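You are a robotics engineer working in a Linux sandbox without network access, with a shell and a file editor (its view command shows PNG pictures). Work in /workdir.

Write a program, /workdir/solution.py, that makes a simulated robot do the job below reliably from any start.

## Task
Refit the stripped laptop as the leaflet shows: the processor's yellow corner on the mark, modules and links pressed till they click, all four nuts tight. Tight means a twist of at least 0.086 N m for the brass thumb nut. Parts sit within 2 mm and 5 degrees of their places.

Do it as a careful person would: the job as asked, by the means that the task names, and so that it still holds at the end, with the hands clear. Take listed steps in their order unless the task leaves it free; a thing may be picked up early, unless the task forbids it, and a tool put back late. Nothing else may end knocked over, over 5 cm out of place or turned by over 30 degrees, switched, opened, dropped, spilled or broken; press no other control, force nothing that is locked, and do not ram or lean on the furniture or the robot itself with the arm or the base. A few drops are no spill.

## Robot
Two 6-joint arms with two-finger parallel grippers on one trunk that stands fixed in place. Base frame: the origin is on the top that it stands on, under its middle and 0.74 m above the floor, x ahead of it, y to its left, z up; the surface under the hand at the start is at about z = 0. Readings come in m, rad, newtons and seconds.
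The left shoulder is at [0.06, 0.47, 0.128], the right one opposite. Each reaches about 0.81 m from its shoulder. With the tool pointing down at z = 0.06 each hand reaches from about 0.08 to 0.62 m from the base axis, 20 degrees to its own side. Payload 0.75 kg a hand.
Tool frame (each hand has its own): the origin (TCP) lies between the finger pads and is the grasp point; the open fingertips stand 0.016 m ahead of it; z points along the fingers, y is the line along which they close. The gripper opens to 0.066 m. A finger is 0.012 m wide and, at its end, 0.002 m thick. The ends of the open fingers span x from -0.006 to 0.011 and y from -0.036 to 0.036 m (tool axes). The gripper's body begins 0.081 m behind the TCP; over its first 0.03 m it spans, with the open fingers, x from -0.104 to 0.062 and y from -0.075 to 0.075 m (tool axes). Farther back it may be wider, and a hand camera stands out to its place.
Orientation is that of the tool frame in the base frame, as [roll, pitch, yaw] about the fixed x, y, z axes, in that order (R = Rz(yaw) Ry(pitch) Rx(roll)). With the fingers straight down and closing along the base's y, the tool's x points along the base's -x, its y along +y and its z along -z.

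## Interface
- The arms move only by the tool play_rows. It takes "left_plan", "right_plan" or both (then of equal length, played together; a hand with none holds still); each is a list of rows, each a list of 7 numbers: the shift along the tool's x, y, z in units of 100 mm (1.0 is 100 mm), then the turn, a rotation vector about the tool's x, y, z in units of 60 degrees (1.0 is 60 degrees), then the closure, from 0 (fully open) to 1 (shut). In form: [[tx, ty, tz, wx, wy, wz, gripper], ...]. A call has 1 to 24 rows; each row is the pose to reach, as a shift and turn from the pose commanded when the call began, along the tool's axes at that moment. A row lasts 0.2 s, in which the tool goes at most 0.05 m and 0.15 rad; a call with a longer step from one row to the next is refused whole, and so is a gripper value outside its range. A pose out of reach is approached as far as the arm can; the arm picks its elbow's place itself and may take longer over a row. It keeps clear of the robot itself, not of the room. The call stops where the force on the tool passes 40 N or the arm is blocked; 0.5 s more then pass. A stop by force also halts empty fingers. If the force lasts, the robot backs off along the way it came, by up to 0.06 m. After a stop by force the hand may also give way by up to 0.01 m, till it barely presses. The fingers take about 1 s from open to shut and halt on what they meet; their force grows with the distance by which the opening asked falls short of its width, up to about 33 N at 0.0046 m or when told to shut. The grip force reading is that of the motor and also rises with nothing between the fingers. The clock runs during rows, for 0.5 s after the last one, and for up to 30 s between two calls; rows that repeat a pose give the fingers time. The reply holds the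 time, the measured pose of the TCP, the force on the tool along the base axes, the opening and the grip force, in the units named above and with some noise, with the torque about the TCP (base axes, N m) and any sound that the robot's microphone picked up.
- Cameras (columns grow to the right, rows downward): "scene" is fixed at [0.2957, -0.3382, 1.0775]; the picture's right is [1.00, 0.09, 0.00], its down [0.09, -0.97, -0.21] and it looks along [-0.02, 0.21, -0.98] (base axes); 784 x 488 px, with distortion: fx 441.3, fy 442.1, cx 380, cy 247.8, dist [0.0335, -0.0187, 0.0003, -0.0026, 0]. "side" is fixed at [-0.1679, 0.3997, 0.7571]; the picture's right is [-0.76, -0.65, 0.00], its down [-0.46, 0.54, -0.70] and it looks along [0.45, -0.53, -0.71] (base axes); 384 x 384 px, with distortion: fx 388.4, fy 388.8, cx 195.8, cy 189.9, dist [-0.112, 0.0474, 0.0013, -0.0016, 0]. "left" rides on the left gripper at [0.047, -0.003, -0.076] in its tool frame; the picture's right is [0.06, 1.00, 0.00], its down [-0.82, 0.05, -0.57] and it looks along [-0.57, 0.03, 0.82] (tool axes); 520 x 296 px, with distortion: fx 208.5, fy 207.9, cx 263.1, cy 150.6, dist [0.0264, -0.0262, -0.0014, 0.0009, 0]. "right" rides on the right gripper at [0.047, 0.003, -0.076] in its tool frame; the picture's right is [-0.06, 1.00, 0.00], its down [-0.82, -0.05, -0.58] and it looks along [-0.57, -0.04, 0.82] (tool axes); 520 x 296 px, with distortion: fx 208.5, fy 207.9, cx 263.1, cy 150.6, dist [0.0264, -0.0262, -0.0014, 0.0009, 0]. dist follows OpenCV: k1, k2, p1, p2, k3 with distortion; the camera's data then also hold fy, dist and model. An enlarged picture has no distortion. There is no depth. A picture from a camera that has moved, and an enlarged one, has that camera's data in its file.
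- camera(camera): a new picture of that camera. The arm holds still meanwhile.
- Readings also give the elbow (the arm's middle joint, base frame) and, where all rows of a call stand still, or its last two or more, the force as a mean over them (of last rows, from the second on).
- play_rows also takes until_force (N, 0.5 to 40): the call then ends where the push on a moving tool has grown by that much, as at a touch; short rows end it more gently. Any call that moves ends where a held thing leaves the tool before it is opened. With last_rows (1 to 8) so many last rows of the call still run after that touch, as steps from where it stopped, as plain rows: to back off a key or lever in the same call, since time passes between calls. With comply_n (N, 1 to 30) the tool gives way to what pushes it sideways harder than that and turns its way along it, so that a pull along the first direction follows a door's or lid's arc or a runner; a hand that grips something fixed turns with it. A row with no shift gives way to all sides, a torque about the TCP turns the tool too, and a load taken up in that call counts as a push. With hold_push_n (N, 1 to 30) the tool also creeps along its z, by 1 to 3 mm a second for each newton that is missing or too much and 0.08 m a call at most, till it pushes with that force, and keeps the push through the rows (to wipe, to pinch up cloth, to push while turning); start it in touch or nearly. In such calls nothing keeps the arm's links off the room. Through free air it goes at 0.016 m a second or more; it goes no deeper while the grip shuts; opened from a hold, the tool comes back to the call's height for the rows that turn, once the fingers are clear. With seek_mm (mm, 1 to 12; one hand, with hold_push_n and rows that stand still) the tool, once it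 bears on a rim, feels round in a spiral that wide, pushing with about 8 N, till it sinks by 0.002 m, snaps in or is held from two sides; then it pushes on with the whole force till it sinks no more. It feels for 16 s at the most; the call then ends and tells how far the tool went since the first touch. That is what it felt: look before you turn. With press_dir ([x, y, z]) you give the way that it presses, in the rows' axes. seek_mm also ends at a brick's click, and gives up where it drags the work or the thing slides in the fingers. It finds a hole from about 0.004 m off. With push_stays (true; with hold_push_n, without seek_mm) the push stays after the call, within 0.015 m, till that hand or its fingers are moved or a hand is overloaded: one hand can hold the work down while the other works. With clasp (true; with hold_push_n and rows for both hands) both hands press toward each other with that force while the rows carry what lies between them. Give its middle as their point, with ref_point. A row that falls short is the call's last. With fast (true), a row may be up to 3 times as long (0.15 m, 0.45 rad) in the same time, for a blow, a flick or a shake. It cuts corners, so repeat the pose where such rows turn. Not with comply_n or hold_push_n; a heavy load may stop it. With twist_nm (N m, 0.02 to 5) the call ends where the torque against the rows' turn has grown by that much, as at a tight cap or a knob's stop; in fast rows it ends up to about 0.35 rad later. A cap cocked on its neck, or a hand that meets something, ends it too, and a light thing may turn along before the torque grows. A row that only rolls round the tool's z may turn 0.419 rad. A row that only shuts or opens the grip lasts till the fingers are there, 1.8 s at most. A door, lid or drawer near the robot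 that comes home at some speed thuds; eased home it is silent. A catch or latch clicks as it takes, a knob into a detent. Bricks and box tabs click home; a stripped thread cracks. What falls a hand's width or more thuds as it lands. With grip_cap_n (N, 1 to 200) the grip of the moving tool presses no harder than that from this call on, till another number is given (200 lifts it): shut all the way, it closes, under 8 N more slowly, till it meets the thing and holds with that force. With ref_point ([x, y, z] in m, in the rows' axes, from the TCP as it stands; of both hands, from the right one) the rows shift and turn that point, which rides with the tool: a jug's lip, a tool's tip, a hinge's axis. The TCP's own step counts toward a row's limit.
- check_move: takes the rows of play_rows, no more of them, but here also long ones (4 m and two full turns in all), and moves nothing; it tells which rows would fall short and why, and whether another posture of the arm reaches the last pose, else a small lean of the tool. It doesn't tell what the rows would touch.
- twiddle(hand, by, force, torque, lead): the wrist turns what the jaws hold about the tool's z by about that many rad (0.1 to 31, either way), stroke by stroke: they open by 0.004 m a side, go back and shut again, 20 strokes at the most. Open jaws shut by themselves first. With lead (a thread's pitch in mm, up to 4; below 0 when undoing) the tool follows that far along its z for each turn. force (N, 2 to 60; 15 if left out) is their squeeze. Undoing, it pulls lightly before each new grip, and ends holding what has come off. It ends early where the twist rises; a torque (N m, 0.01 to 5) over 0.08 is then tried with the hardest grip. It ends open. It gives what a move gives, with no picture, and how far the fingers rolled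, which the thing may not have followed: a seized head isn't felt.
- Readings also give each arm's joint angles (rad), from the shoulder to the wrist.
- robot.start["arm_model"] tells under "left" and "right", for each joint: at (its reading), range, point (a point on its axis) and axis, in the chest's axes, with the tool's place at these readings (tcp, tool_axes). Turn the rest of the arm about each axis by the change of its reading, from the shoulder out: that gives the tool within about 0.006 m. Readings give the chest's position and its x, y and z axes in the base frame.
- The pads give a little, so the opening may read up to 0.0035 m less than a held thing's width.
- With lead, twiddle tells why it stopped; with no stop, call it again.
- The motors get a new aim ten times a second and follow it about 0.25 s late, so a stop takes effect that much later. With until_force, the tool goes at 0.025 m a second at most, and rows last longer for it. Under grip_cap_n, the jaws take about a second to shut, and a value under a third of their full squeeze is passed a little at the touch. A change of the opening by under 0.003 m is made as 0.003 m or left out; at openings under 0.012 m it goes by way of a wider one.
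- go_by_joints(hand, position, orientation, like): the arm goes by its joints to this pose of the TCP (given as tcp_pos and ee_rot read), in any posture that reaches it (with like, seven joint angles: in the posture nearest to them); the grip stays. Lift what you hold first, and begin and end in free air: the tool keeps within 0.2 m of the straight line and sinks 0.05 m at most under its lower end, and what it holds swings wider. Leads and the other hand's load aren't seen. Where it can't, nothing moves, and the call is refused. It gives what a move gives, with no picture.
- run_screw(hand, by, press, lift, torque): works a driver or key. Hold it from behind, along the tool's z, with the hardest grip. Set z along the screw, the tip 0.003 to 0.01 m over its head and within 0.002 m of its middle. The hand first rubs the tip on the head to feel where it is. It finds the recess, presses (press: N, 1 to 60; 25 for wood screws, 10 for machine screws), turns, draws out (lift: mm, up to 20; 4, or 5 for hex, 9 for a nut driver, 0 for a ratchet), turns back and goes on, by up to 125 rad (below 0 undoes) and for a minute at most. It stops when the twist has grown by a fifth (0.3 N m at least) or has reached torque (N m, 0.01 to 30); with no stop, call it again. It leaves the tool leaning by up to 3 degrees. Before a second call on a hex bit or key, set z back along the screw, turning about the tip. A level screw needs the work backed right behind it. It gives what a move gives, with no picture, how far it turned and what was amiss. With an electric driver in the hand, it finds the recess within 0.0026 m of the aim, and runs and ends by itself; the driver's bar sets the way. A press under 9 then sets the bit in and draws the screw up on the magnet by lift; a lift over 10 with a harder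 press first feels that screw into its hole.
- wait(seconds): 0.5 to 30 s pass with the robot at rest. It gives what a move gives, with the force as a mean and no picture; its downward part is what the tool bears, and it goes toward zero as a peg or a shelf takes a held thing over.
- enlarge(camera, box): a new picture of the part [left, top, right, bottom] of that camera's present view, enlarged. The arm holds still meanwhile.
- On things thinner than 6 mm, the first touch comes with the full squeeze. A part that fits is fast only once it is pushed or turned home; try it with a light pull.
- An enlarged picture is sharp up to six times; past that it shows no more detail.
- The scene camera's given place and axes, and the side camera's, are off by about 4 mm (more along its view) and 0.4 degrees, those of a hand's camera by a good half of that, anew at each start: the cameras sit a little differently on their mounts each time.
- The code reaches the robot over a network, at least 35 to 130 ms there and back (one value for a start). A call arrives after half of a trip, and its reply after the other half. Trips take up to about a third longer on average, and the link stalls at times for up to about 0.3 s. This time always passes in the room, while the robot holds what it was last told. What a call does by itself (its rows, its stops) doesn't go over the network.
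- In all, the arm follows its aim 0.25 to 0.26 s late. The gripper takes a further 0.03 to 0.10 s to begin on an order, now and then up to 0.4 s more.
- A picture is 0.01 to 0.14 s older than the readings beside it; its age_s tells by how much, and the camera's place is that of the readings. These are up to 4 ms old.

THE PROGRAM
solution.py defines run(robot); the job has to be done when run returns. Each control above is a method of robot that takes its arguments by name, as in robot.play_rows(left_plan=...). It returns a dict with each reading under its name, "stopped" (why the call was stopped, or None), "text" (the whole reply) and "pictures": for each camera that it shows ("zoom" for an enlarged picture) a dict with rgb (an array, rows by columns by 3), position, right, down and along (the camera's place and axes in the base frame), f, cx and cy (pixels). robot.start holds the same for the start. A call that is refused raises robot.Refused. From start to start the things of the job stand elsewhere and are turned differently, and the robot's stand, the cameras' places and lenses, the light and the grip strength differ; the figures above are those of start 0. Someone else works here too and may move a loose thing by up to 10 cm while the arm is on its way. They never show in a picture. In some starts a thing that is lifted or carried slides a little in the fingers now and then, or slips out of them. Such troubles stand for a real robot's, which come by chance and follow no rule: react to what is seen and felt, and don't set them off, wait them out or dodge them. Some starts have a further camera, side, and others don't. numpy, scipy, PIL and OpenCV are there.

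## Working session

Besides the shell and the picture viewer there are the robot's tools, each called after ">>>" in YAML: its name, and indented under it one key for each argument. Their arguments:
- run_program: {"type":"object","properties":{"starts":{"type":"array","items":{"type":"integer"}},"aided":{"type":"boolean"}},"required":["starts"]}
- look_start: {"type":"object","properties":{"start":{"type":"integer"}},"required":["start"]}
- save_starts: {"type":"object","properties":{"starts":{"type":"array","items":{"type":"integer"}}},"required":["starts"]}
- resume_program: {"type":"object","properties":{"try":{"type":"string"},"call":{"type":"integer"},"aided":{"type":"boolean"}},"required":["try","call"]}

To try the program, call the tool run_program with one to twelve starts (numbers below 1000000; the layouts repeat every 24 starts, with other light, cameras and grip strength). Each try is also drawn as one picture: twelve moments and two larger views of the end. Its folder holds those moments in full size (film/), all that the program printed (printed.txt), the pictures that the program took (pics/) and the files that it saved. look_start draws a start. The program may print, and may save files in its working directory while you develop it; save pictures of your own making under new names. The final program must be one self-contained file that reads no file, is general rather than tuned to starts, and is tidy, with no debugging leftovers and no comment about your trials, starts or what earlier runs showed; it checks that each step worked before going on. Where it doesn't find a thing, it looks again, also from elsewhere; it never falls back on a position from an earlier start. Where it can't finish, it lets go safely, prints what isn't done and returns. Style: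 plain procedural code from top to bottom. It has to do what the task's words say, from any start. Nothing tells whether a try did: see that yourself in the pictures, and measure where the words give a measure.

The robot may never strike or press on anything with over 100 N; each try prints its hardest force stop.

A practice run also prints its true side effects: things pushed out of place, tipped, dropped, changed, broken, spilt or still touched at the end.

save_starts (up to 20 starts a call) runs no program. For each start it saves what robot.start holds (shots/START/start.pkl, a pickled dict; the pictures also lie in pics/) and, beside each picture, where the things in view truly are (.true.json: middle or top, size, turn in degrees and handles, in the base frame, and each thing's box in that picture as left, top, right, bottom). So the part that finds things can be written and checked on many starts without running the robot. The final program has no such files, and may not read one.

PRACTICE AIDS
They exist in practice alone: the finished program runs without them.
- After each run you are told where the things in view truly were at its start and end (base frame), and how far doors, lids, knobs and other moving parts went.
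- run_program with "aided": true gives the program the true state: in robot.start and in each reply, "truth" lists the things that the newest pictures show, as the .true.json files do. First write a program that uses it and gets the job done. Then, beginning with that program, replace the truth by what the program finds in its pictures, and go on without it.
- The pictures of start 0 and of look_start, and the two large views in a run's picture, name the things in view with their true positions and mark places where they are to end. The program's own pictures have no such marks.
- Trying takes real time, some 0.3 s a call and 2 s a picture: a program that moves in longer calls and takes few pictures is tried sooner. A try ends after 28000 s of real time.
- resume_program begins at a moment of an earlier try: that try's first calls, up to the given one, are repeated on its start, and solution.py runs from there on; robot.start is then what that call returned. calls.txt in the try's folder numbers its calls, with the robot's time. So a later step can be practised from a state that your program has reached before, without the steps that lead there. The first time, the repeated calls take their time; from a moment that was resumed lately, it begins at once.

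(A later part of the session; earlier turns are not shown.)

```bash
cd /workdir; cat src/a_vision.py src/b_models.py
```

```text
import cv2
import numpy as np
from scipy import fft
from scipy.spatial.transform import Rotation

MM = 0.001
DEG = np.pi / 180


# ------------------------------------------------------------------ poses

def pose(place=(0, 0, 0), turn=(0, 0, 0)):
    """A 4 x 4 pose from a place and a rotation vector or matrix."""
    out = np.eye(4)
    turn = np.asarray(turn, float)
    out[:3, :3] = turn if turn.ndim == 2 else cv2.Rodrigues(turn)[0]
    out[:3, 3] = place
    return out


def inverse(a):
    return pose(-a[:3, :3].T @ a[:3, 3], a[:3, :3].T)


def carry(a, points):
    return np.asarray(points, float) @ a[:3, :3].T + a[:3, 3]


def turn_of(a):
    return Rotation.from_matrix(a[:3, :3]).as_rotvec()


def gap(a, b):
    """Shift and turn that lead from pose a to pose b, in a's axes."""
    between = inverse(a) @ b
    return np.r_[between[:3, 3], turn_of(between)]


def heading(a):
    return np.arctan2(a[1, 0] - a[0, 1], a[0, 0] + a[1, 1])


def tilt_of(a):
    return np.arccos(np.clip(a[2, 2], -1, 1))


def norm(v):
    return float(np.linalg.norm(v))


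# ------------------------------------------------------------------ shapes

def box(u, v, wide, deep, corner=0.0):
    """Outline of a rectangle, with round corners if asked."""
    arc = np.linspace(0, np.pi / 2, 4) if corner else np.zeros(1)
    points = []
    for k, (a, b) in enumerate([(1, 1), (-1, 1), (-1, -1), (1, -1)]):
        middle = np.array([u + a * (wide / 2 - corner), v + b * (deep / 2 - corner)])
        points += [middle + corner * np.array([np.cos(t), np.sin(t)]) for t in arc + k * np.pi / 2]
    return np.array(points)


def disc(u, v, radius, deep=None, start=0, end=360):
    """Outline of a circle or ellipse, or a stretch of it."""
    t = np.radians(np.arange(start, min(end + 1, start + 360), 7.5))
    return np.c_[u + radius * np.cos(t), v + (deep or radius) * np.sin(t)]


def shape(prisms, spacing=1.0):
    """A model from (outline, foot, top, colour) prisms in mm, with points spaced along its edges.

    A colour with a fourth number is that of a shiny face, which may look like anything."""
    walls, samples, colours = [], [], []
    for k, (outline, foot, top, colour) in enumerate(sorted(prisms, key=lambda p: p[2])):
        ring = np.pad(np.r_[outline, outline[:1]], [(0, 0), (0, 3 - len(outline[0]))]).astype(float)
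        run = np.r_[0, np.cumsum(np.linalg.norm(np.diff(ring, axis=0), axis=1))]
        count = max(6, round(run[-1] / spacing))
        along = (np.arange(count) + 0.5) * run[-1] / count
        side = np.searchsorted(run, along) - 1
        way = (ring[side + 1] - ring[side]) / (run[side + 1] - run[side])[:, None]
        spot = ring[side] + way * (along - run[side])[:, None]
        for level, face in [(top, 2 * k)] + [(foot, 2 * k + 1)] * int(top > foot):
            samples.append(np.c_[(spot + [0, 0, level]) * MM, way, np.full((count, 2), [face, (top - foot) * MM])])
        cuts = np.unique(np.r_[run[:-1], np.arange(0, run[-1] - 1, 20.0)])
        fine = np.array([np.interp(cuts, run, axis) for axis in ring.T]).T
        onward = np.roll(fine, -1, axis=0)
        walls.append(np.stack([fine + [0, 0, top], onward + [0, 0, top], onward + [0, 0, foot], fine + [0, 0, foot]], 1))
        colours += [colour, [0.55 * c for c in colour]]
    samples, ends, walls = np.vstack(samples), np.cumsum([len(wall) for wall in walls]), np.vstack(walls) * MM
    return {"walls": walls, "runs": list(zip(np.r_[0, ends[:-1]], ends)), "low": walls.min(axis=(0, 1)),
            "high": walls.max(axis=(0, 1)), "points": samples[:, :3], "ways": samples[:, 3:6],
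            "faces": samples[:, 6].astype(int), "drops": samples[:, 7:], "colours": np.array([c[:3] for c in colours], float),
            "shiny": np.array([len(c) > 3 for c in colours])}


# ------------------------------------------------------------------ pictures

def as_view(picture):
    """A picture without distortion, with its camera's pose."""
    axes = np.array([picture["right"], picture["down"], picture["along"]], float).T
    return {"rgb": np.asarray(picture["rgb"], np.float32), "f": float(picture["f"]),
            "centre": np.array([picture["cx"], picture["cy"]], float) - 0.5,
            "pose": pose(picture["position"], Rotation.from_matrix(axes).as_matrix())}


def shrunk(view, times):
    if times <= 1:
        return view
    rgb = view["rgb"][:view["rgb"].shape[0] // times * times, :view["rgb"].shape[1] // times * times]
    rgb = cv2.resize(rgb, None, fx=1 / times, fy=1 / times, interpolation=cv2.INTER_AREA)
    return dict(view, rgb=rgb, f=view["f"] / times, centre=(view["centre"] + 0.5) / times - 0.5)


def pixels(view, seen):
    """Pixels of points given in the camera's frame."""
    return seen[..., :2] / np.maximum(seen[..., 2:], 0.004) * view["f"] + view["centre"]


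def project(view, points):
    return pixels(view, carry(inverse(view["pose"]), points))


def sample(image, where, outside=0):
    where = np.asarray(where, np.float32)
    return cv2.remap(image, where[..., 0], where[..., 1], cv2.INTER_LINEAR, borderValue=outside)


def fill(canvas, outlines, value):
    cv2.fillPoly(canvas, (outlines * 16 + 0.5).astype(np.int32), value, shift=4)


def paint(view, model, place, canvas=None, value=None):
    """Which face of the model each pixel shows (-1: none); with value, its silhouette in that value."""
    if canvas is None:
        canvas = np.full(view["rgb"].shape[:2], -1, np.int16)
    seen = carry(inverse(view["pose"]) @ place, model["walls"])
    walls = np.clip(pixels(view, seen), -8000, 8000)
    along, drop = walls[:, 1] - walls[:, 0], walls[:, 3] - walls[:, 0]
    facing = along[:, 0] * drop[:, 1] > along[:, 1] * drop[:, 0]
    shown = (seen[:, 0, 2] > 0.004) & (walls.max(axis=1) > -200).all(axis=1)
    for k, (first, last) in enumerate(model["runs"]):
        if shown[first:last].any():
            if facing[first:last].any():
                fill(canvas, walls[first:last][facing[first:last]], 2 * k + 1 if value is None else value)
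            fill(canvas, walls[None, first:last, 0], 2 * k if value is None else value)
    return canvas


def hidden_pixels(view, covers):
    """Where the fingers, or the given (model, pose) pairs, are in the way."""
    hidden = np.zeros(view["rgb"].shape[:2], np.int16)
    for other, other_place in covers:
        paint(view, other, other_place, hidden, 1)
    for points in view.get("blind", ()):
        fill(hidden, cv2.convexHull(pixels(view, points).astype(np.float32))[None, :, 0], 1)
    return cv2.dilate(hidden, np.ones((7, 7), np.uint8)) > 0


def visible_edges(view, model, place, covers):
    """The model's edge points that the view should show, with the faces on both sides of each."""
    faces = paint(view, model, place)
    faces[hidden_pixels(view, covers)] = -2
    seen_from = inverse(view["pose"]) @ place
    seen = carry(seen_from, model["points"])
    spot = pixels(view, seen)
    way = pixels(view, seen + 1e-4 * model["ways"] @ seen_from[:3, :3].T) - spot
    out = np.c_[-way[:, 1], way[:, 0]] / (np.linalg.norm(way, axis=1, keepdims=True) + 1e-12)
    keep = np.flatnonzero((seen[:, 2] > 0.02) & (spot > 4).all(axis=1)
                          & (spot < np.array(faces.shape[::-1]) - 5).all(axis=1))

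    def face_at(offset):
        at = np.round(spot[keep] + offset * out[keep]).astype(int)
        return faces[at[:, 1], at[:, 0]]

    own = model["faces"][keep]
    top = own - own % 2
    wall = np.einsum("mi,mi->m", pixels(view, seen - model["drops"] * seen_from[:3, 2]) - spot, out)[keep]
    inner, outer, beyond = face_at(-1.7), face_at(1.7), face_at(3.0)
    good = np.where(own == top, (wall < 0.3) | (wall > 3), wall >= 0.3) & ((inner == own) | (inner == top))
    good &= (outer != own) & (outer != top) & (outer != -2) & (beyond != -2)
    return keep[good], spot[keep[good]], out[keep[good]], inner[good], outer[good]


def edge_matches(view, model, place, covers, reach):
    """For each visible edge point: where across the edge the picture has steps, and how well each suits."""
    index, spot, out, inner, outer = visible_edges(view, model, place, covers)
    colours = np.log(model["colours"] + 12)
    step = colours[inner] - colours[outer]
    size = np.linalg.norm(step, axis=1)
    known = (outer >= 0) & ~model["shiny"][inner] & ~model["shiny"][outer]
    use = np.flatnonzero(~known | (size > 0.3))
    use = use[np.linspace(0, len(use) - 1, min(len(use), 900)).astype(int)]
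    if len(use) < 6:
        return None
    index, spot, out, inner, outer, step, size, known = [a[use] for a in (index, spot, out, inner, outer, step, size, known)]
    offsets = np.arange(-reach - 2, reach + 2.1, 0.5)
    line = spot[:, None] + offsets[None, :, None] * out[:, None]
    aside = np.c_[-out[:, 1], out[:, 0]][:, None]
    profile = sum(sample(view["rgb"], line + k * aside) for k in (-1, 0, 1)) / 3
    inside = ((line >= 0) & (line <= np.array(view["rgb"].shape[1::-1]) - 1)).all(axis=2)
    slope = np.linalg.norm(profile[:, 1:-3] + profile[:, :-4] - profile[:, 3:-1] - profile[:, 4:], axis=2)
    before, here, after = slope[:, 1:-3], slope[:, 2:-2], slope[:, 3:-1]
    peak = (here > before) & (here >= after) & inside[:, :-8] & inside[:, 8:]
    shift = offsets[4:-4] + 0.25 * (after - before) / np.maximum(2 * here - before - after, 1e-6) * peak
    found = np.log(profile[:, :-8] + 12) - np.log(profile[:, 8:] + 12)
    strength = np.linalg.norm(found, axis=2)
    agree = np.einsum("mlc,mc->ml", found, step / (size[:, None] + 1e-9)) / (strength + 1e-9)
    wanted = np.where(known, np.clip(0.45 * size, 0.15, 1.0), 0.35)[:, None]
    suits = np.clip(strength / wanted - 0.25, 0, 1) * np.where(known[:, None], np.clip(agree, 0, 1) ** 3, 0.8) * peak
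    weight = np.where(inner % 2 == 1, 0.3, np.where(outer == inner + 1, 0.5, 1.0))
    return {"view": view, "index": index, "points": model["points"][index], "spot": spot, "out": out,
            "shift": shift, "suits": suits, "weight": weight}


def edge_terms(match, place, spread):
    """Residuals in pixels, their weights and their derivatives by a shift and turn in the model's axes."""
    view = match["view"]
    seen_from = inverse(view["pose"]) @ place
    seen = carry(seen_from, match["points"])
    moved = np.einsum("mi,mi->m", pixels(view, seen) - match["spot"], match["out"])
    off = match["shift"] - moved[:, None]
    score = match["suits"] / (1 + (off / spread) ** 2) ** 2
    best = (np.arange(len(off)), score.argmax(axis=1))
    pull = np.c_[match["out"], -np.einsum("mi,mi->m", match["out"], seen[:, :2]) / seen[:, 2]] * view["f"] / seen[:, 2:]
    pull = pull @ seen_from[:3, :3]
    return off[best], score[best] * match["weight"], np.c_[pull, np.cross(match["points"], pull)]


def fit(views, model, guess, doubt, search, covers=(), prior=None):
    """Fit the model's edges to the views.

    doubt: how far the pose may be from prior (else from guess), as shifts and turns in the model's axes,
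    or as their covariance.
    search: how far (m) an edge may lie from where the guess puts it.
    Returns the pose, the share of the edges that were found, and the pose's information matrix."""
    place, prior = guess, guess if prior is None else prior
    stiffness = np.linalg.inv(doubt if np.ndim(doubt) == 2 else np.diag(np.square(doubt)))
    share, knowledge = 0.0, np.zeros((6, 6))
    for reach_m in [search / 2.2 ** k for k in range(4) if search / 2.2 ** k > 0.5 * MM] + [0.0, 0.0]:
        matches = []
        for view in views:
            distance = max(0.08, min(view["pose"][2, 3] / 0.8, norm(view["pose"][:3, 3] - place[:3, 3])))
            reach = max(2.5, reach_m * view["f"] / distance)
            times = int(np.ceil(reach / 9))
            match = edge_matches(shrunk(view, times), model, place, covers, np.ceil(reach / times))
            if match:
                matches.append((match, reach / times))
        if not matches:
            return guess, 0.0, np.zeros((6, 6))
        for narrowing in (1.0, 0.7, 0.5, 0.35, 0.25, 0.25):
            knowledge, drive, hits, total = np.zeros((6, 6)), np.zeros(6), 0.0, 0.0
            for match, reach in matches:
                spread = max(0.8, reach * narrowing)
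                off, weight, slope = edge_terms(match, place, spread)
                hits += (np.minimum(2 * weight, match["weight"])).sum()
                total += match["weight"].sum()
                weight = weight / spread ** 2 * min(1.0, 300 / len(off))
                knowledge += slope.T @ (slope * weight[:, None])
                drive += slope.T @ (off * weight)
            change = np.linalg.solve(knowledge + stiffness, drive + stiffness @ gap(place, prior))
            place = place @ pose(change[:3], change[3:])
            share = hits / (total + 10)
    return place, share, knowledge


def plan_view(view, middle, reach, grain):
    """The view as seen on the level plane through middle, up to reach (x, y) from it, at grain metres a pixel."""
    half = np.ceil(np.asarray(reach) / grain).astype(int)
    eye = view["pose"][:3, 3]
    plan = {"pose": pose(eye, np.diag([1.0, -1.0, -1.0])), "f": (eye[2] - middle[2]) / grain,
            "centre": half + (eye[:2] - middle[:2]) * [1, -1] / grain}
    columns, rows = np.meshgrid(np.arange(-half[0], half[0] + 1), np.arange(-half[1], half[1] + 1))
    plan["ground"] = middle + np.stack([columns, -rows, 0 * rows], axis=-1) * grain
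    source = shrunk(view, int(grain * view["f"] / norm(eye - middle)))
    where = project(source, plan["ground"])
    plan["rgb"] = sample(source["rgb"], where)
    plan["shown"] = ((where > 0) & (where < np.array(source["rgb"].shape[1::-1]) - 1)).all(axis=2)
    return plan


def tints(rgb):
    """Two hue channels and a weak brightness channel."""
    red, green, blue = np.moveaxis(np.log(np.asarray(rgb, np.float32) + 15), -1, 0)
    return np.stack([red - green, blue - green, (red + green + blue) * 0.17], axis=-1)


def ridges(rgb):
    """The direction of edges as a doubled angle, with a strength that saturates."""
    logs = np.log(rgb + 15)
    across, down = cv2.Sobel(logs, -1, 1, 0, scale=1 / 4), cv2.Sobel(logs, -1, 0, 1, scale=1 / 4)
    doubled = np.stack([(across ** 2 - down ** 2).sum(axis=2), 2 * (across * down).sum(axis=2)], axis=-1)
    return doubled / (np.linalg.norm(doubled, axis=2, keepdims=True) + 0.12)


def likely_places(view, model, rest, reach, turns, count, fineness):
    """Poses near rest, turned about the vertical, at which the view looks like the model; the likeliest first."""
    size = model["high"] - model["low"]
    grain = max(norm(size[:2]) / fineness, 0.7 * MM)
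    corners = carry(pose(turn=rest[:3, :3]), [model["low"], model["high"]])
    middle = rest[:3, 3] + [0, 0, corners[:, 2].max()]
    half = int(0.5 * (norm(size) + 2 * norm((model["high"] + model["low"])[:2] / 2)) / grain) + 2
    plan = plan_view(view, middle, np.asarray(reach) * np.ones(2) + half * grain, grain)
    if not plan["shown"].any():
        return []
    shown = cv2.erode(plan["shown"].astype(np.uint8), np.ones((3, 3), np.uint8))[..., None]
    tint, padded = tints(plan["rgb"]), [fft.next_fast_len(length, True) for length in shown.shape[:2]]
    spectrum = fft.rfft2(np.dstack([ridges(plan["rgb"]) * shown, tint, (tint ** 2).sum(axis=2)]), padded, (0, 1))
    offset = plan["centre"] - np.array(shown.shape[1::-1]) // 2 + half
    stamp = {"pose": plan["pose"], "f": plan["f"] * 2, "centre": offset * 2 + 0.5, "rgb": np.zeros((4 * half + 2,) * 2)}
    palette = np.vstack([model["colours"], [[135, 140, 150]]]).astype(np.float32)
    best, best_turn = -9.0, 0.0
    for turn in turns:
        faces = paint(stamp, model, pose(rest[:3, 3], Rotation.from_rotvec([0, 0, turn]).as_matrix() @ rest[:3, :3]))
        rgb = cv2.resize(palette[faces], None, fx=0.5, fy=0.5, interpolation=cv2.INTER_AREA)
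        body = cv2.resize((faces >= 0).astype(np.float32), None, fx=0.5, fy=0.5, interpolation=cv2.INTER_AREA) ** 4
        body = (body / body.sum())[..., None]
        outline, wanted = ridges(rgb), tints(rgb)
        template = np.dstack([outline / np.linalg.norm(outline, axis=2).sum(), -2 * wanted * body, body])
        product = np.add.reduceat(spectrum * fft.rfft2(template, padded, (0, 1)).conj(), [0, 2], axis=2)
        sums = fft.irfft2(product, padded, (0, 1))[:len(shown) - 2 * half, :shown.shape[1] - 2 * half]
        score = sums[..., 0] - 0.8 * np.sqrt(np.maximum(sums[..., 1] + (wanted ** 2 * body).sum(), 0) + 0.03)
        best, best_turn = np.maximum(score, best), np.where(score > best, turn, best_turn)
    best[shown[half:-half, half:-half, 0] == 0] = -9.0
    places = []
    while len(places) < count and best.max() > -0.3:
        row, column = np.unravel_index(best.argmax(), best.shape)
        turn = Rotation.from_rotvec([0, 0, best_turn[row, column]]).as_matrix()
        at = np.r_[plan["ground"][row + half, column + half, :2], rest[2, 3]]
        places.append((pose(at, turn @ rest[:3, :3]), float(best.max())))
        cv2.circle(best, (int(column), int(row)), max(2, int(0.7 * size[:2].min() / grain)), -9.0, -1)
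    return places


# ------------------------------------------------------------------ what the things look like
# Lengths are in mm. u runs to the right and v away from the reader of the leaflet; a part's foot is at height 0.

GREY, DARK, BLACK, WHITE = (115, 116, 124), (58, 60, 64), (30, 30, 33), (200, 198, 195)
GREEN, RED, BLUE, YELLOW, COPPER = (38, 86, 62), (180, 52, 50), (45, 90, 160), (200, 165, 40), (145, 78, 38)
STEEL, BRASS = (140, 140, 150, 1), (180, 140, 50, 1)
FLOOR, BOARD, SOCKET, BOSS, NUT_FOOT, STUD_TIP = 17.0, 19.5, 22.6, 26.6, 29.8, 36.6
SINK_STUDS, BATTERY_STUDS = [(33, 46), (-33, 46)], [(101, -70), (-101, -70)]


def decal(outline, height, colour, layer=1):
    return outline, height + 0.02 * layer, height + 0.02 * layer, colour


def ear(u, v, radius, hole, foot, top, colour):
    return [(disc(u, v, radius), foot, top, colour), decal(disc(u, v, hole), top, STEEL)]


def socket(outline, foot, colour):
    return [(outline, foot, SOCKET, BLACK), decal(outline, SOCKET, colour)]


def mat_prisms():
    return [(box(0, 46, 860, 330, 8), 0, 8, WHITE)]


def laptop_prisms():
    outer, inner = box(0, 0, 329.8, 227.8, 8.5), box(0, 0, 324.1, 222.1, 5.8)
    board = [(84, 110), (-84, 110), (-84, 30), (-161, 30), (-161, -38), (-12, -38), (-12, -31), (96, -31), (96, 30),
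             (84, 30)]
    prisms = [(inner, FLOOR, FLOOR, GREY), (np.r_[outer, outer[:1], inner[:1], inner[::-1]], FLOOR, 21.9, DARK),
              (np.array(board), FLOOR, BOARD, GREEN), *socket(box(0, -23, 22, 12), BOARD, RED),
              *socket(box(89, 11, 12, 14), BOARD, YELLOW), *socket(box(120, -31, 30, 22), FLOOR, WHITE),
              *socket(box(0, 62, 37.5, 37.5), BOARD, WHITE)]
    for side in (-1, 1):
        prisms += [decal(disc(120 * side, 66, 27), FLOOR, DARK), decal(box(138 * side, -76, 34, 58, 3), FLOOR, DARK),
                   *socket(box(40 * side, 11, 68, 30), BOARD, WHITE), *socket(box(-119, 19 * side - 4, 78, 22), BOARD, WHITE)]
        prisms += [(box(u * side, 44, 7.8, 7.8, 1), BOARD, 22.4, (85, 85, 88)) for u in (54, 66)]
    for u, v in SINK_STUDS + BATTERY_STUDS:
        prisms += [(disc(u, v, 4), BOARD if v > 0 else FLOOR, BOSS, STEEL), (disc(u, v, 1.8), BOSS, 35.0, STEEL)]
    return prisms


def speaker_prisms(side, mark):
    return [(box(0, 0, 33.7, 57.5, 2.6), 0, 12, DARK), decal(box(0, 26.5, 26, 2.8), 12, mark),
            decal(disc(0, -11.2, 14.6), 12, (85, 87, 82)), decal(disc(0, -11.2, 11.5), 12, (35, 35, 38, 1), 2),
            decal(disc(0, 16, 12.5, 8.8), 12, (35, 35, 38, 1)),
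            *ear(8 * side, 33, 4.6, 2, 0, 3.1, mark), *ear(-21 * side, -24, 4.6, 2, 0, 3.1, mark)]


def fan_prisms():
    return [(np.r_[[(28, 31), (-28, 31)], disc(0, 0, 28, start=180)], 0, 12, STEEL), decal(disc(0, 0, 20), 12, BLACK),
            *ear(27, -22, 5, 2, 0, 3.1, (42, 42, 45)), *ear(-27, -22, 5, 2, 0, 3.1, (42, 42, 45))]


def port_prisms():
    return [(box(0, 0, 58, 34, 1.5), 0, 2.6, (85, 48, 135)), (box(-24, 0, 9, 14), 2.6, 5.4, YELLOW),
            (box(19, 9, 19.8, 14.3), 2.6, 9.8, STEEL), (box(19, -9, 19.8, 14.3), 2.6, 9.8, STEEL),
            *ear(13, 21, 4.8, 2, 0, 2.62, BRASS), *ear(-19, -21, 4.8, 2, 0, 2.62, BRASS)]


def processor_prisms():
    corner = np.array([(0, 0), (7.4, 0), (0, 7.4)])
    return [(box(0, 0, 37.6, 37.6), 0, 1.3, GREEN), (box(0, 0, 29.9, 29.9, 2.5), 1.3, 4.3, STEEL),
            decal(corner - 18.4, 1.3, YELLOW), decal(corner - 14.05, 4.3, YELLOW)]


def sink_prisms():
    u = np.r_[22, np.linspace(32, 98, 13), 146]
    t = np.clip((u - 32) / 66, 0, 1)
    middle, slope = np.c_[u, 4 + 38 * t * t * (3 - 2 * t)], 38 * 6 * t * (1 - t) / 66
    aside = 4.5 * np.c_[-slope, np.ones(len(u))] / np.hypot(slope, 1)[:, None]
    pipe = np.r_[middle - aside, (middle + aside)[::-1]]
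    prisms = [(box(0, 0, 44, 44, 2.8), 9.9, 12.3, COPPER), (box(0, 4, 43.6, 19.5, 2), 12.3, 18.6, (40, 41, 44)),
              (pipe, 12.3, 15.8, COPPER), ((pipe * [-1, 1])[::-1], 12.3, 15.8, COPPER)]
    for side in (-1, 1):
        prisms += [(box(119.5 * side, 42.5, 47.5, 9.6), 0, 12.2, BLACK), (box(25 * side, -16, 6, 8), 9.9, 12.35, STEEL),
                   *ear(33 * side, -16, 6.5, 2.4, 9.9, 12.4, STEEL)]
    return prisms


def radio_prisms():
    return [(box(0, 0, 30, 22), 0, 1.2, GREEN), decal(box(13, 0, 3.4, 18.7), 1.2, BRASS),
            (box(-2.2, 0, 23.9, 20.9, 1.2), 1.2, 4.9, WHITE), decal(box(-2.2, -3.9, 7.9, 7.9), 4.9, (100, 100, 100))]


def drive_prisms():
    return [(box(0, 0, 78, 22), 0, 1.2, (38, 38, 40)), decal(box(37, 0, 3.3, 18.8), 1.2, BRASS),
            (box(-3, 0, 69.3, 22), 1.2, 8, (160, 92, 35)), decal(box(-3, 0, 44.1, 7.1), 8, WHITE)]


def memory_prisms():
    return [(box(0, 0, 68, 30), 0, 1.2, BLUE), decal(box(0, 13, 63, 3.4), 1.2, (130, 120, 110, 1)),
            (box(0, -2.3, 65.5, 24.8, 0.5), 1.2, 5.1, BLUE), decal(box(0, -2, 46, 11.1), 5.1, WHITE)]


def battery_prisms():
    prisms = [(box(0, 0, 183.2, 51.4, 1.8), 0, 13, (52, 52, 55)), decal(box(0, 0, 150.5, 40.3), 13, (175, 175, 172)),
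              (box(0, 32, 22, 10), 1.6, 5.5, RED)]
    for side in (-1, 1):
        prisms += [(box(94.5 * side, 0, 7, 9.8), 10.1, 12.9, (52, 52, 55)),
                   *ear(101 * side, 0, 6.5, 2.4, 10.1, 12.95, (52, 52, 55))]
    return prisms


def link_prisms(wide, deep, colour, letter, ink):
    """A link, with the letter O of its print, which tells its ends apart."""
    u, v, radius = letter
    return [(box(0, 0, wide, deep, 1.4), 0, 8, colour), decal(disc(u, v, radius), 8, ink),
            decal(disc(u, v, radius - 0.82), 8, colour, 2)]


def nut_prisms():
    return [(disc(0, 0, 7.5), 0, 9, BRASS), decal(disc(0, 0, 2.3), 9, (50, 45, 35))]


def fingertips(opening):
    """The outline of the fingers as the hand camera sees it, before a brighter ground, in the tool's frame."""
    right = np.array([(15.0, 20.4, -24), (7.1, 2.5, 16), (7.5, 0, 16), (-2.7, 0, 16), (-17.3, 4.1, -24), (-10, 30, -24)])
    right = right + [0, opening / MM / 2, 0]
    return shape([(box(0, 0, 2000, 2000) @ np.eye(2, 3) + [0, 0, 100], -0.01, -0.01, GREY), (right, 0, 0, BLACK),
                  (right[::-1] * [1, -1, 1], 0, 0, BLACK)], 0.4)


# Points in the tool's frame: what a finger hides from the hand camera, its tip, and the gripper's body.
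FINGER_BULK = [MM * np.array([(-2.9, -0.2, 16.2), (7.8, -0.2, 16.2), (7.6, 2.7, 16.2), (-17.5, 3.7, -24), (15.5, 21, -24)]),
               MM * np.array([(-17.5, 3.7, -24), (10, 10, -6), (7, 48, -8), (-2, 68, -14), (-36, 110, -62), (-33, 2, -60)])]
FINGERTIP = MM * np.array([(x + spread * up, y + 0.45 * up * (y > 0), 16 - up) for up in (0, 6, 14)
                           for x, spread in ((-2.7, -0.36), (2.5, 0), (7.5, 0.2)) for y in (0, 2.2)])
GRIPPER_BODY = MM * np.array([(-104, 30, -95), (-104, -30, -95), (-104, 30, -135), (-104, -30, -135), (20, 75, -81),
                              (20, -75, -81), (-20, 75, -81), (-20, -75, -81), (64, 20, -76), (64, -20, -76),
                              (64, 0, -110), (0, 0, 16)])


def kind_of(prisms, seats, grips, entry, alike=(180,), pivot=(0, 0, 0), clicks=False):
    """seats: (u, v, height) in the laptop. entry: how far above its seat the part meets its pins or guides.
    grips: (u, v, lowest and highest height of the fingertips, whether they close along u, width).
    alike: the turns about pivot after which it looks much the same."""
    return {"prisms": prisms, "model": shape(prisms, 0.6), "seats": seats, "grips": grips, "entry": entry * MM,
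            "alike": np.radians(alike), "pivot": np.multiply(pivot, MM), "clicks": clicks}


def all_kinds():
    speaker_grips = [(0, v, 4, 8, True, 33.7) for v in (0, -8, 10)]
    kinds = {
        "blue speaker": kind_of(speaker_prisms(-1, BLUE), [(-138, -76, FLOOR)], speaker_grips + [(4, 0, 6, 8, False, 57.5)], 8.3),
        "red speaker": kind_of(speaker_prisms(1, RED), [(138, -76, FLOOR)], speaker_grips + [(-4, 0, 6, 8, False, 57.5)], 8.3),
        "fan": kind_of(fan_prisms(), [(-120, 66, FLOOR), (120, 66, FLOOR)],
                       [(0, 6, 4, 8, True, 56), (0, 1.5, 6, 8, False, 59)], 8.3, (90, 180, 270)),
        "port board": kind_of(port_prisms(), [(129, 11, FLOOR)], [(24, 0, 3.8, 6, False, 32.3)], 8.3),
        "processor": kind_of(processor_prisms(), [(0, 62, SOCKET)],
                             [(0, 0, -1, -0.5, along_u, 37.6) for along_u in (True, False)], 3, (90, 180, 270)),
        "heat sink": kind_of(sink_prisms(), [(0, 62, FLOOR)], [(0, 4, 13.8, 15, False, 19.5)], 10, ()),
        "radio card": kind_of(radio_prisms(), [(120, -31, SOCKET)], [(-4, 0, 0.8, 2, False, 22)], 3, clicks=True),
        "drive": kind_of(drive_prisms(), [(-119, 15, SOCKET), (-119, -23, SOCKET)],
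                         [(u, 0, 2.5, 4.5, False, 22) for u in (-2, -15, 12)], 3, clicks=True),
        "memory module": kind_of(memory_prisms(), [(-40, 11, SOCKET), (40, 11, SOCKET)],
                                 [(u, 0, -1, -0.5, False, 30) for u in (0, -14, 14)], 3, clicks=True),
        "battery": kind_of(battery_prisms(), [(0, -70, FLOOR)], [(0, 0, 7, 9, False, 51.4)], 10),
        "red link": kind_of(link_prisms(22, 25, RED, (0, -4.2, 1.8), WHITE), [(0, -30, SOCKET)],
                            [(0, 0, 2.5, 4.5, True, 22), (0, 0, 2.5, 4.5, False, 25)], 3, (90, 180, 270), clicks=True),
        "yellow link": kind_of(link_prisms(28, 14, YELLOW, (-4.2, 0, 2.2), BLACK), [(96.5, 11, SOCKET)],
                               [(0, 0, 2.5, 4.5, False, 14), (0, 0, 2.5, 4.5, True, 28)], 3, clicks=True),
        "nut": kind_of(nut_prisms(), [(u, v, STUD_TIP) for u, v in SINK_STUDS + BATTERY_STUDS],
                       [(0, 0, 3, 5.5, False, 15)], 0, ()),
        "toppled nut": kind_of([decal(box(0, 0, 9, 15), 7.5, BRASS)], [], [(0, 0, 3.5, 5.5, False, 15)], 0, (90,))}
    for name, kind in kinds.items():
        kind.update(name=name.replace("toppled ", ""), round=name == "nut", toppled=name == "toppled nut")
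    return kinds
```

```bash
cd /workdir; cat src/c_arm.py src/d_seeing.py
```

```text
# ------------------------------------------------------------------ the arms

HANDS = ("left", "right")
UPPER_ARM, FOREARM, HAND, WIDEST = (0.0595, 0, 0.3), 0.3, 0.1998, 0.066
DOWN, TIP = pose(turn=np.diag([-1.0, 1.0, -1.0])), pose([0, 0, 0.016])
STIFFNESS, TOUCH = np.array([43, 265, 227, 10, 37, 10.0]), 5.0
# What may be amiss in an arm's readings: its six joints' zeros, its camera's mount and its stand.
ARM_DOUBT = np.r_[0.012, 0.02, 0.02, [0.05] * 3, [3 * MM] * 3, [0.005] * 3, [6 * MM] * 2, 2 * MM, 0.002, 0.002, 0.008]
ARM_DRIFT = np.r_[0.0004, 0.0004, 0.0004, [0.001] * 3, [0] * 6, [0.1 * MM] * 3, 0, 0, 0]


def about(axis, angle):
    return pose(turn=np.eye(3)[axis] * angle)


def raised(place, height):
    return pose([0, 0, height]) @ place


def tool_at(arm, q):
    elbow = pose(arm["shoulder"]) @ about(2, q[0]) @ about(1, q[1]) @ pose(UPPER_ARM) @ about(1, q[2])
    return elbow @ pose([0, 0, FOREARM], [0, 0, q[3]]) @ about(1, q[4]) @ pose([0, 0, HAND], [0, 0, q[5]])


def joints_at(arm, tool):
    """The joint angles, elbow up, for a pose of the tool; the arm is stretched toward a pose out of reach."""
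    wrist = tool[:3, 3] - HAND * tool[:3, 2] - arm["shoulder"]
    upper, kink = norm(UPPER_ARM), np.arctan2(UPPER_ARM[0], UPPER_ARM[2])
    bend = np.arccos(np.clip((wrist @ wrist - upper ** 2 - FOREARM ** 2) / (2 * upper * FOREARM), -1, 1))
    waist = np.arctan2(wrist[1], wrist[0])
    lift = np.arctan2(norm(wrist[:2]), wrist[2]) - np.arctan2(FOREARM * np.sin(bend), upper + FOREARM * np.cos(bend))
    rest = (about(2, waist) @ about(1, lift + bend))[:3, :3].T @ tool[:3, :3]
    return np.array([waist, lift - kink, bend + kink, np.arctan2(rest[1, 2], rest[0, 2]),
                     np.arccos(np.clip(rest[2, 2], -1, 1)), np.arctan2(rest[2, 1], -rest[2, 0])])


def true_tool(arm, q=None, errors=None):
    """Where the tool truly is at these readings of the joints."""
    errors = arm["errors"] if errors is None else errors
    return pose(errors[12:15], errors[15:]) @ tool_at(arm, (arm["q"] if q is None else q) + errors[:6])


def mount(arm, errors):
    return pose(errors[6:9], errors[9:12]) @ arm["eye"]


def readings_for(arm, tool):
    """The readings of the joints at which the tool truly has this pose."""
    errors = arm["errors"]
    return joints_at(arm, inverse(pose(errors[12:15], errors[15:])) @ tool) - errors[:6]


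def read_tool(reply, hand):
    return pose(reply[hand + "_tcp_pos"], Rotation.from_euler("xyz", reply[hand + "_ee_rot"]).as_matrix())


def new_arm(start, hand):
    arm = {"hand": hand, "side": 1 if hand == "left" else -1, "closure": 0.0, "held": None, "busy": True,
           "lead": np.zeros(6),
           "shoulder": np.add(start["chest position"], start["arm_model"][hand]["point"][1]),
           "eye": inverse(read_tool(start, hand)) @ as_view(start["pictures"][hand])["pose"],
           "lens": as_view(start["pictures"][hand]), "errors": np.zeros(18), "doubt": np.diag(ARM_DOUBT ** 2)}
    take_readings(arm, start)
    return arm


def take_readings(arm, reply):
    hand = arm["hand"]
    arm["q"] = joints_at(arm, read_tool(reply, hand))
    arm["opening"] = reply[hand + "_opening"]
    arm["force"] = np.array(reply.get(hand + "_mean force", reply[hand + "_force"]))
    arm["twist"] = reply[hand + "_moment"][2]


def friction_leads(arm, q):
    """By how much each joint's command leads the joint while it turns backward, and forward."""
    reach = norm(tool_at(arm, q)[:2, 3] - arm["shoulder"][:2])
    return 0.001 * np.array([-1, -3 - 38 * reach, -6, -1, -6, -3]), 0.001 * np.array([1, 2, 6, 1, 0, 3])


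def levers(arm):
    """How the fingertips shift and turn, in the base's axes, with each joint."""
    tool = true_tool(arm)
    steps = [gap(tool @ TIP, true_tool(arm, arm["q"] + step) @ TIP) for step in 1e-4 * np.eye(6)]
    return np.kron(np.eye(2), tool[:3, :3]) @ np.transpose(steps) / 1e-4


def row_between(start, goal, closure):
    return [*(gap(start, goal) / np.repeat([0.1, np.pi / 3], 3)).tolist(), closure]


def play(cell, arm, aims, **options):
    """Play rows through the given commands (joint angles). Returns why they were stopped, or None."""
    for first in range(0, len(aims), 24):
        before, chunk = arm["q"], aims[first:first + 24]
        commanded = tool_at(arm, before + arm["lead"])
        rows = [row_between(commanded, tool_at(arm, aim), arm["closure"]) for aim in chunk]
        reply = cell["robot"].play_rows(**{arm["hand"] + "_plan": rows}, **options)
        take_readings(arm, reply)
        cell["heard"] += [reply["heard"]] if "heard" in reply else []
        short = [key for key in reply if "out of reach" in key]
        arm["lead"] = np.zeros(6) if reply["stopped"] or short else chunk[-1] - arm["q"]
        if reply["stopped"] or short:
            return reply["stopped"] or short[0]
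    return None


def way_between(arm, start, goal):
    """Joint angles along a way on which the tool swings round the shoulder at an even radius and height."""
    ends = [tool_at(arm, q) for q in (start, goal)]
    first, last = [(end[0, 3] - arm["shoulder"][0]) + 1j * (end[1, 3] - arm["shoulder"][1]) for end in ends]
    count = int(max(norm(ends[1][:3, 3] - ends[0][:3, 3]) / 0.006, np.abs(goal - start).max() / 0.025)) + 1
    way = []
    for share in np.arange(1, count) / count:
        tool = tool_at(arm, start + share * (goal - start))
        spot = (abs(first) + share * (abs(last) - abs(first))) * np.exp(1j * (np.angle(first) + share * np.angle(last / first)))
        tool[:3, 3] = [*(arm["shoulder"][:2] + [spot.real, spot.imag]), (1 - share) * ends[0][2, 3] + share * ends[1][2, 3]]
        way.append(joints_at(arm, tool))
    return way + [goal]


def move(cell, arm, *tools, pace=0.045):
    """Move the tool through true poses, at most pace a row, with each joint's command ahead of it by its friction."""
    way = [arm["q"]]
    for tool in tools:
        way += way_between(arm, way[-1], readings_for(arm, tool))
    lead, anchor, aims, pending = arm["lead"], arm["q"], [], None
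    last = tool_at(arm, anchor + lead)
    for q in way[1:]:
        backward, forward = friction_leads(arm, q)
        moved = np.abs(q - anchor) > 0.004
        lead, anchor = np.where(moved, np.where(q > anchor, forward, backward), lead), np.where(moved, q, anchor)
        step = gap(last, tool_at(arm, q + lead))
        if pending is not None and (norm(step[:3]) > pace or norm(step[3:]) > 0.14):
            aims.append(pending)
            last = tool_at(arm, pending)
        pending = q + lead
    return play(cell, arm, aims + [pending])


def miss(arm, target):
    """How far the fingertips are from where target has them."""
    return (true_tool(arm) @ TIP - target @ TIP)[:3, 3]


def steer(cell, arm, target, steps, aside, upright):
    """Come down to target in steps, learning how far the commands must lead, till the fingertips are near enough."""
    start, goal = arm["q"], readings_for(arm, target)
    arm["bias"] = arm["lead"]
    for share in 1 - np.maximum(1 - np.arange(1, steps + 6) / steps, 0) ** 1.5:
        if play(cell, arm, [start + share * (goal - start) + arm["bias"]]):
            return False
        off = miss(arm, target)
        if arm["force"][2] > 1.5 * TOUCH or share == 1 and norm(off[:2]) < aside and off[2] < upright:
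            break
        arm["bias"] = arm["bias"] + 0.45 * (arm["lead"] - arm["bias"])
    return norm(off[:2]) < 2 * aside and -3 * upright < off[2] < 1.5 * upright


def lower(cell, arm, target):
    """Go on down from where steer has led, in short steps, till something bears the hand. Returns its height over target."""
    above = (true_tool(arm, arm["q"] + arm["lead"] - arm["bias"]) @ TIP - target @ TIP)[2, 3]
    for height in np.arange(above - 2.5 * MM, -12 * MM, -2.5 * MM):
        if play(cell, arm, [readings_for(arm, raised(target, height)) + arm["bias"]]) or arm["force"][2] > TOUCH:
            break
    return miss(arm, target)[2]


def push(cell, arm, force):
    """Push straight down by so many newtons more, on something that the hand already touches."""
    return play(cell, arm, [arm["q"] + arm["lead"] - share * force * levers(arm)[2] / STIFFNESS for share in (0.5, 1)])


def relax(cell, arm):
    """Take all push off the hand, where it is."""
    return play(cell, arm, [arm["q"] + np.mean(friction_leads(arm, arm["q"]), axis=0)] * 2)


def set_opening(cell, arm, opening):
    arm["closure"] = float(np.clip((WIDEST - opening) / WIDEST, 0, 1))
    return play(cell, arm, [arm["q"] + arm["lead"]] * 3)


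# ------------------------------------------------------------------ looking

SURE, LIKELY = 0.6, 0.35


def enlarged(cell, camera, lens, points=None):
    """A new picture without distortion: the camera's whole view, or the part of it that holds these points."""
    size = np.array(lens["rgb"].shape[1::-1])
    spots = np.array([[0, 0], size]) if points is None else np.clip(project(lens, points), 0, size)
    half = size / 2 * np.clip((np.ptp(spots, axis=0) / size).max(), 1 / 6, 1)
    middle = np.clip((spots.min(axis=0) + spots.max(axis=0)) / 2, half, size - half)
    frame = np.r_[middle - half, middle + half].round().astype(int).tolist()
    return as_view(cell["robot"].enlarge(camera=camera, box=frame)["pictures"]["zoom"])


def camera_at(arm, q, errors):
    return true_tool(arm, q, errors) @ mount(arm, errors)


def look(cell, arm, points=None):
    """A picture of the hand's camera, with its true pose and with what the fingers hide."""
    view = enlarged(cell, arm["hand"], dict(arm["lens"], pose=camera_at(arm, arm["q"], arm["errors"])), points)
    view["q"] = joints_at(arm, view["pose"] @ inverse(arm["eye"]))
    view["pose"] = camera_at(arm, view["q"], arm["errors"])
    view["blind"] = [carry(inverse(mount(arm, arm["errors"])), (bulk + [0, arm["opening"] / 2, 0]) * [1, side, 1])
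                     for bulk in FINGER_BULK for side in (-1, 1)]
    return view


def corners(model, place, margin=0.0):
    low, high = model["low"] - margin, model["high"] + margin
    return carry(place, [(x, y, z) for x in (low[0], high[0]) for y in (low[1], high[1]) for z in (low[2], high[2])])


def cropped(view, points):
    size = np.array(view["rgb"].shape[1::-1])
    spots = project(view, points)
    first = np.clip(spots.min(axis=0), 0, size - 24).astype(int)
    last = np.clip(spots.max(axis=0), first + 24, size).astype(int)
    return dict(view, rgb=view["rgb"][first[1]:last[1], first[0]:last[0]], centre=view["centre"] - first)


def learn(arm, view, model, place=None, covers=()):
    """Fit a model whose place is known (the tool's, if none is given), and lay what differs to the arm's errors."""
    def seen(errors):
        return inverse(camera_at(arm, view["q"], errors)) @ (true_tool(arm, view["q"], errors) if place is None else place)

    arm["doubt"] = arm["doubt"] + np.diag(ARM_DRIFT ** 2)
    expected = seen(arm["errors"])
    slope = np.transpose([gap(expected, seen(arm["errors"] + step)) for step in 1e-5 * np.eye(18)]) / 1e-5
    doubt = slope @ arm["doubt"] @ slope.T + np.diag([0.1 * MM] * 3 + [0.0005] * 3) ** 2
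    spread = np.sqrt(doubt[0, 0] + doubt[1, 1])
    view["pose"] = camera_at(arm, view["q"], arm["errors"])
    prior, best = view["pose"] @ expected, (None, 0.0, None)
    shifts = sorted(((u, v, 0) for u in range(-2, 3) for v in range(-2, 3)), key=norm)
    for shift in 0.014 * np.array(shifts[:21 if spread > 0.006 else 1]):
        found = fit([view], model, prior @ pose(shift), doubt, np.clip(4 * spread, 0.002, 0.016), covers, prior)
        best = max(best, found, key=lambda result: result[1])
        if best[1] > 0.6:
            break
    if best[1] < 0.35:
        return False
    gain, knowledge = arm["doubt"] @ slope.T, 0.2 * best[2]
    arm["errors"] = arm["errors"] + gain @ np.linalg.solve(doubt, gap(prior, best[0]))
    arm["doubt"] = arm["doubt"] - gain @ knowledge @ np.linalg.solve(np.eye(6) + doubt @ knowledge, gain.T)
    view["pose"] = camera_at(arm, view["q"], arm["errors"])
    return True


def discord(view, model, place, covers):
    """How unlike the model's colours are those that the view shows on its upper faces."""
    faces = paint(view, model, place)
    faces[hidden_pixels(view, covers)] = -1
    kernel = np.ones((3, 3), np.uint8)
    faces[cv2.erode(faces, kernel) != cv2.dilate(faces, kernel)] = -1
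    offs, weights = [], []
    for face, area in zip(*np.unique(faces[(faces >= 0) & (faces % 2 == 0)], return_counts=True)):
        off = tints(np.median(view["rgb"][faces == face], axis=0)) - tints(model["colours"][face])
        offs.append(off * [0.6, 0.6, 0.2] if model["shiny"][face] else off)
        weights.append(area ** 0.25)
    if not offs:
        return 1.0
    offs = np.array(offs)
    offs[:, 2] -= np.clip(np.average(offs[:, 2], weights=weights), -0.2, 0.2)
    return float(np.average(np.minimum(np.linalg.norm(offs, axis=1), 1), weights=weights))


def match(views, model, guess, doubt, search, covers=(), prior=None):
    """The fitted pose, and a score that is near 1 where edges and colours suit."""
    views = [cropped(view, corners(model, guess, 1.5 * search + 5 * MM)) for view in views]
    place, share, _ = fit(views, model, guess, doubt, search, covers, prior)
    return place, share - 0.7 * discord(views[-1], model, place, covers)


def by_score(found):
    return found[1]


def levelled(place):
    return pose(place[:3, 3], [0, 0, heading(place)])


def recognise(views, kind, guess, search, covers=()):
    """The likeliest pose near guess of a thing that may lie aslant, or turned so that it looks much the same."""
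    def attempt(place, reach, tilt):
        found, score = match(views, kind["model"], place, [reach, reach, 0.006, tilt, tilt, 0.15], reach, covers)
        return found, score - 0.4 * tilt

    def turned(place, tilt):
        return [attempt(place @ pose(kind["pivot"], [0, 0, turn]) @ pose(-kind["pivot"]), 0.003, tilt) for turn in kind["alike"]]

    flat = attempt(levelled(guess), search, 0.005)
    best = max([flat] + turned(flat[0], 0.005), key=by_score)
    middle = (kind["model"]["low"] + kind["model"]["high"]) / 2
    tilts = [(0, 0)] + [(0.22, 0), (-0.22, 0), (0, 0.22), (0, -0.22)] * int(best[1] < SURE)
    aslant = max([attempt(guess, search, 0.15)]
                 + [attempt(best[0] @ pose(middle, [a, b, 0]) @ pose(-middle), search, 0.15) for a, b in tilts], key=by_score)
    return best if best[1] > aslant[1] else max([aslant] + turned(aslant[0], 0.15), key=by_score)


def sightings(view, kind, around, reach, count):
    """Where within reach of a point the view seems to show things of this kind, with a score for each."""
    model, places = kind["model"], []
    turns = np.arange(0, 1 if kind["round"] else 360, 10) * DEG
    span = norm(model["high"] - model["low"])
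    for rough, _ in likely_places(view, model, pose(around), reach, turns[::2], 2 * count + 4, 14 + 90 * span):
        nearby = cropped(view, corners(model, rough, 0.7 * span))
        places += likely_places(nearby, model, pose(rough[:3, 3]), 0.15 * span, turns, 1, 45)
    return [recognise([view], kind, place, 0.005) for place, _ in sorted(places, key=by_score)[::-1][:count]]


def overview(cell):
    """The scene camera's picture of the work place, put together from enlarged pieces."""
    lens, times = cell["scene"], 3
    size = np.array(lens["rgb"].shape[1::-1])
    whole = dict(lens, f=lens["f"] * times, centre=(lens["centre"] + 0.5) * times - 0.5,
                 rgb=np.zeros((*size[::-1] * times, 3), np.float32))
    area = np.stack(np.meshgrid(np.linspace(-0.53, 0.53, 40), np.linspace(-0.3, 0.33, 30), [0.0]), axis=-1)
    spots = np.clip(project(lens, carry(cell["laptop"], area.reshape(-1, 3))), 0, size - 1)
    step = size / times - 12
    first = spots.min(axis=0)
    for piece in np.unique((spots - first) // step, axis=0):
        corner = np.clip(first + piece * step - 6, 0, size - size / times)
        frame = np.r_[corner, corner + size / times].astype(int).tolist()
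        view = as_view(cell["robot"].enlarge(camera="scene", box=frame)["pictures"]["zoom"])
        scale = whole["f"] / view["f"]
        cv2.warpAffine(view["rgb"], np.c_[scale * np.eye(2), whole["centre"] - scale * view["centre"]],
                       tuple(size * times), whole["rgb"], cv2.INTER_LINEAR, cv2.BORDER_TRANSPARENT)
    return whole
```

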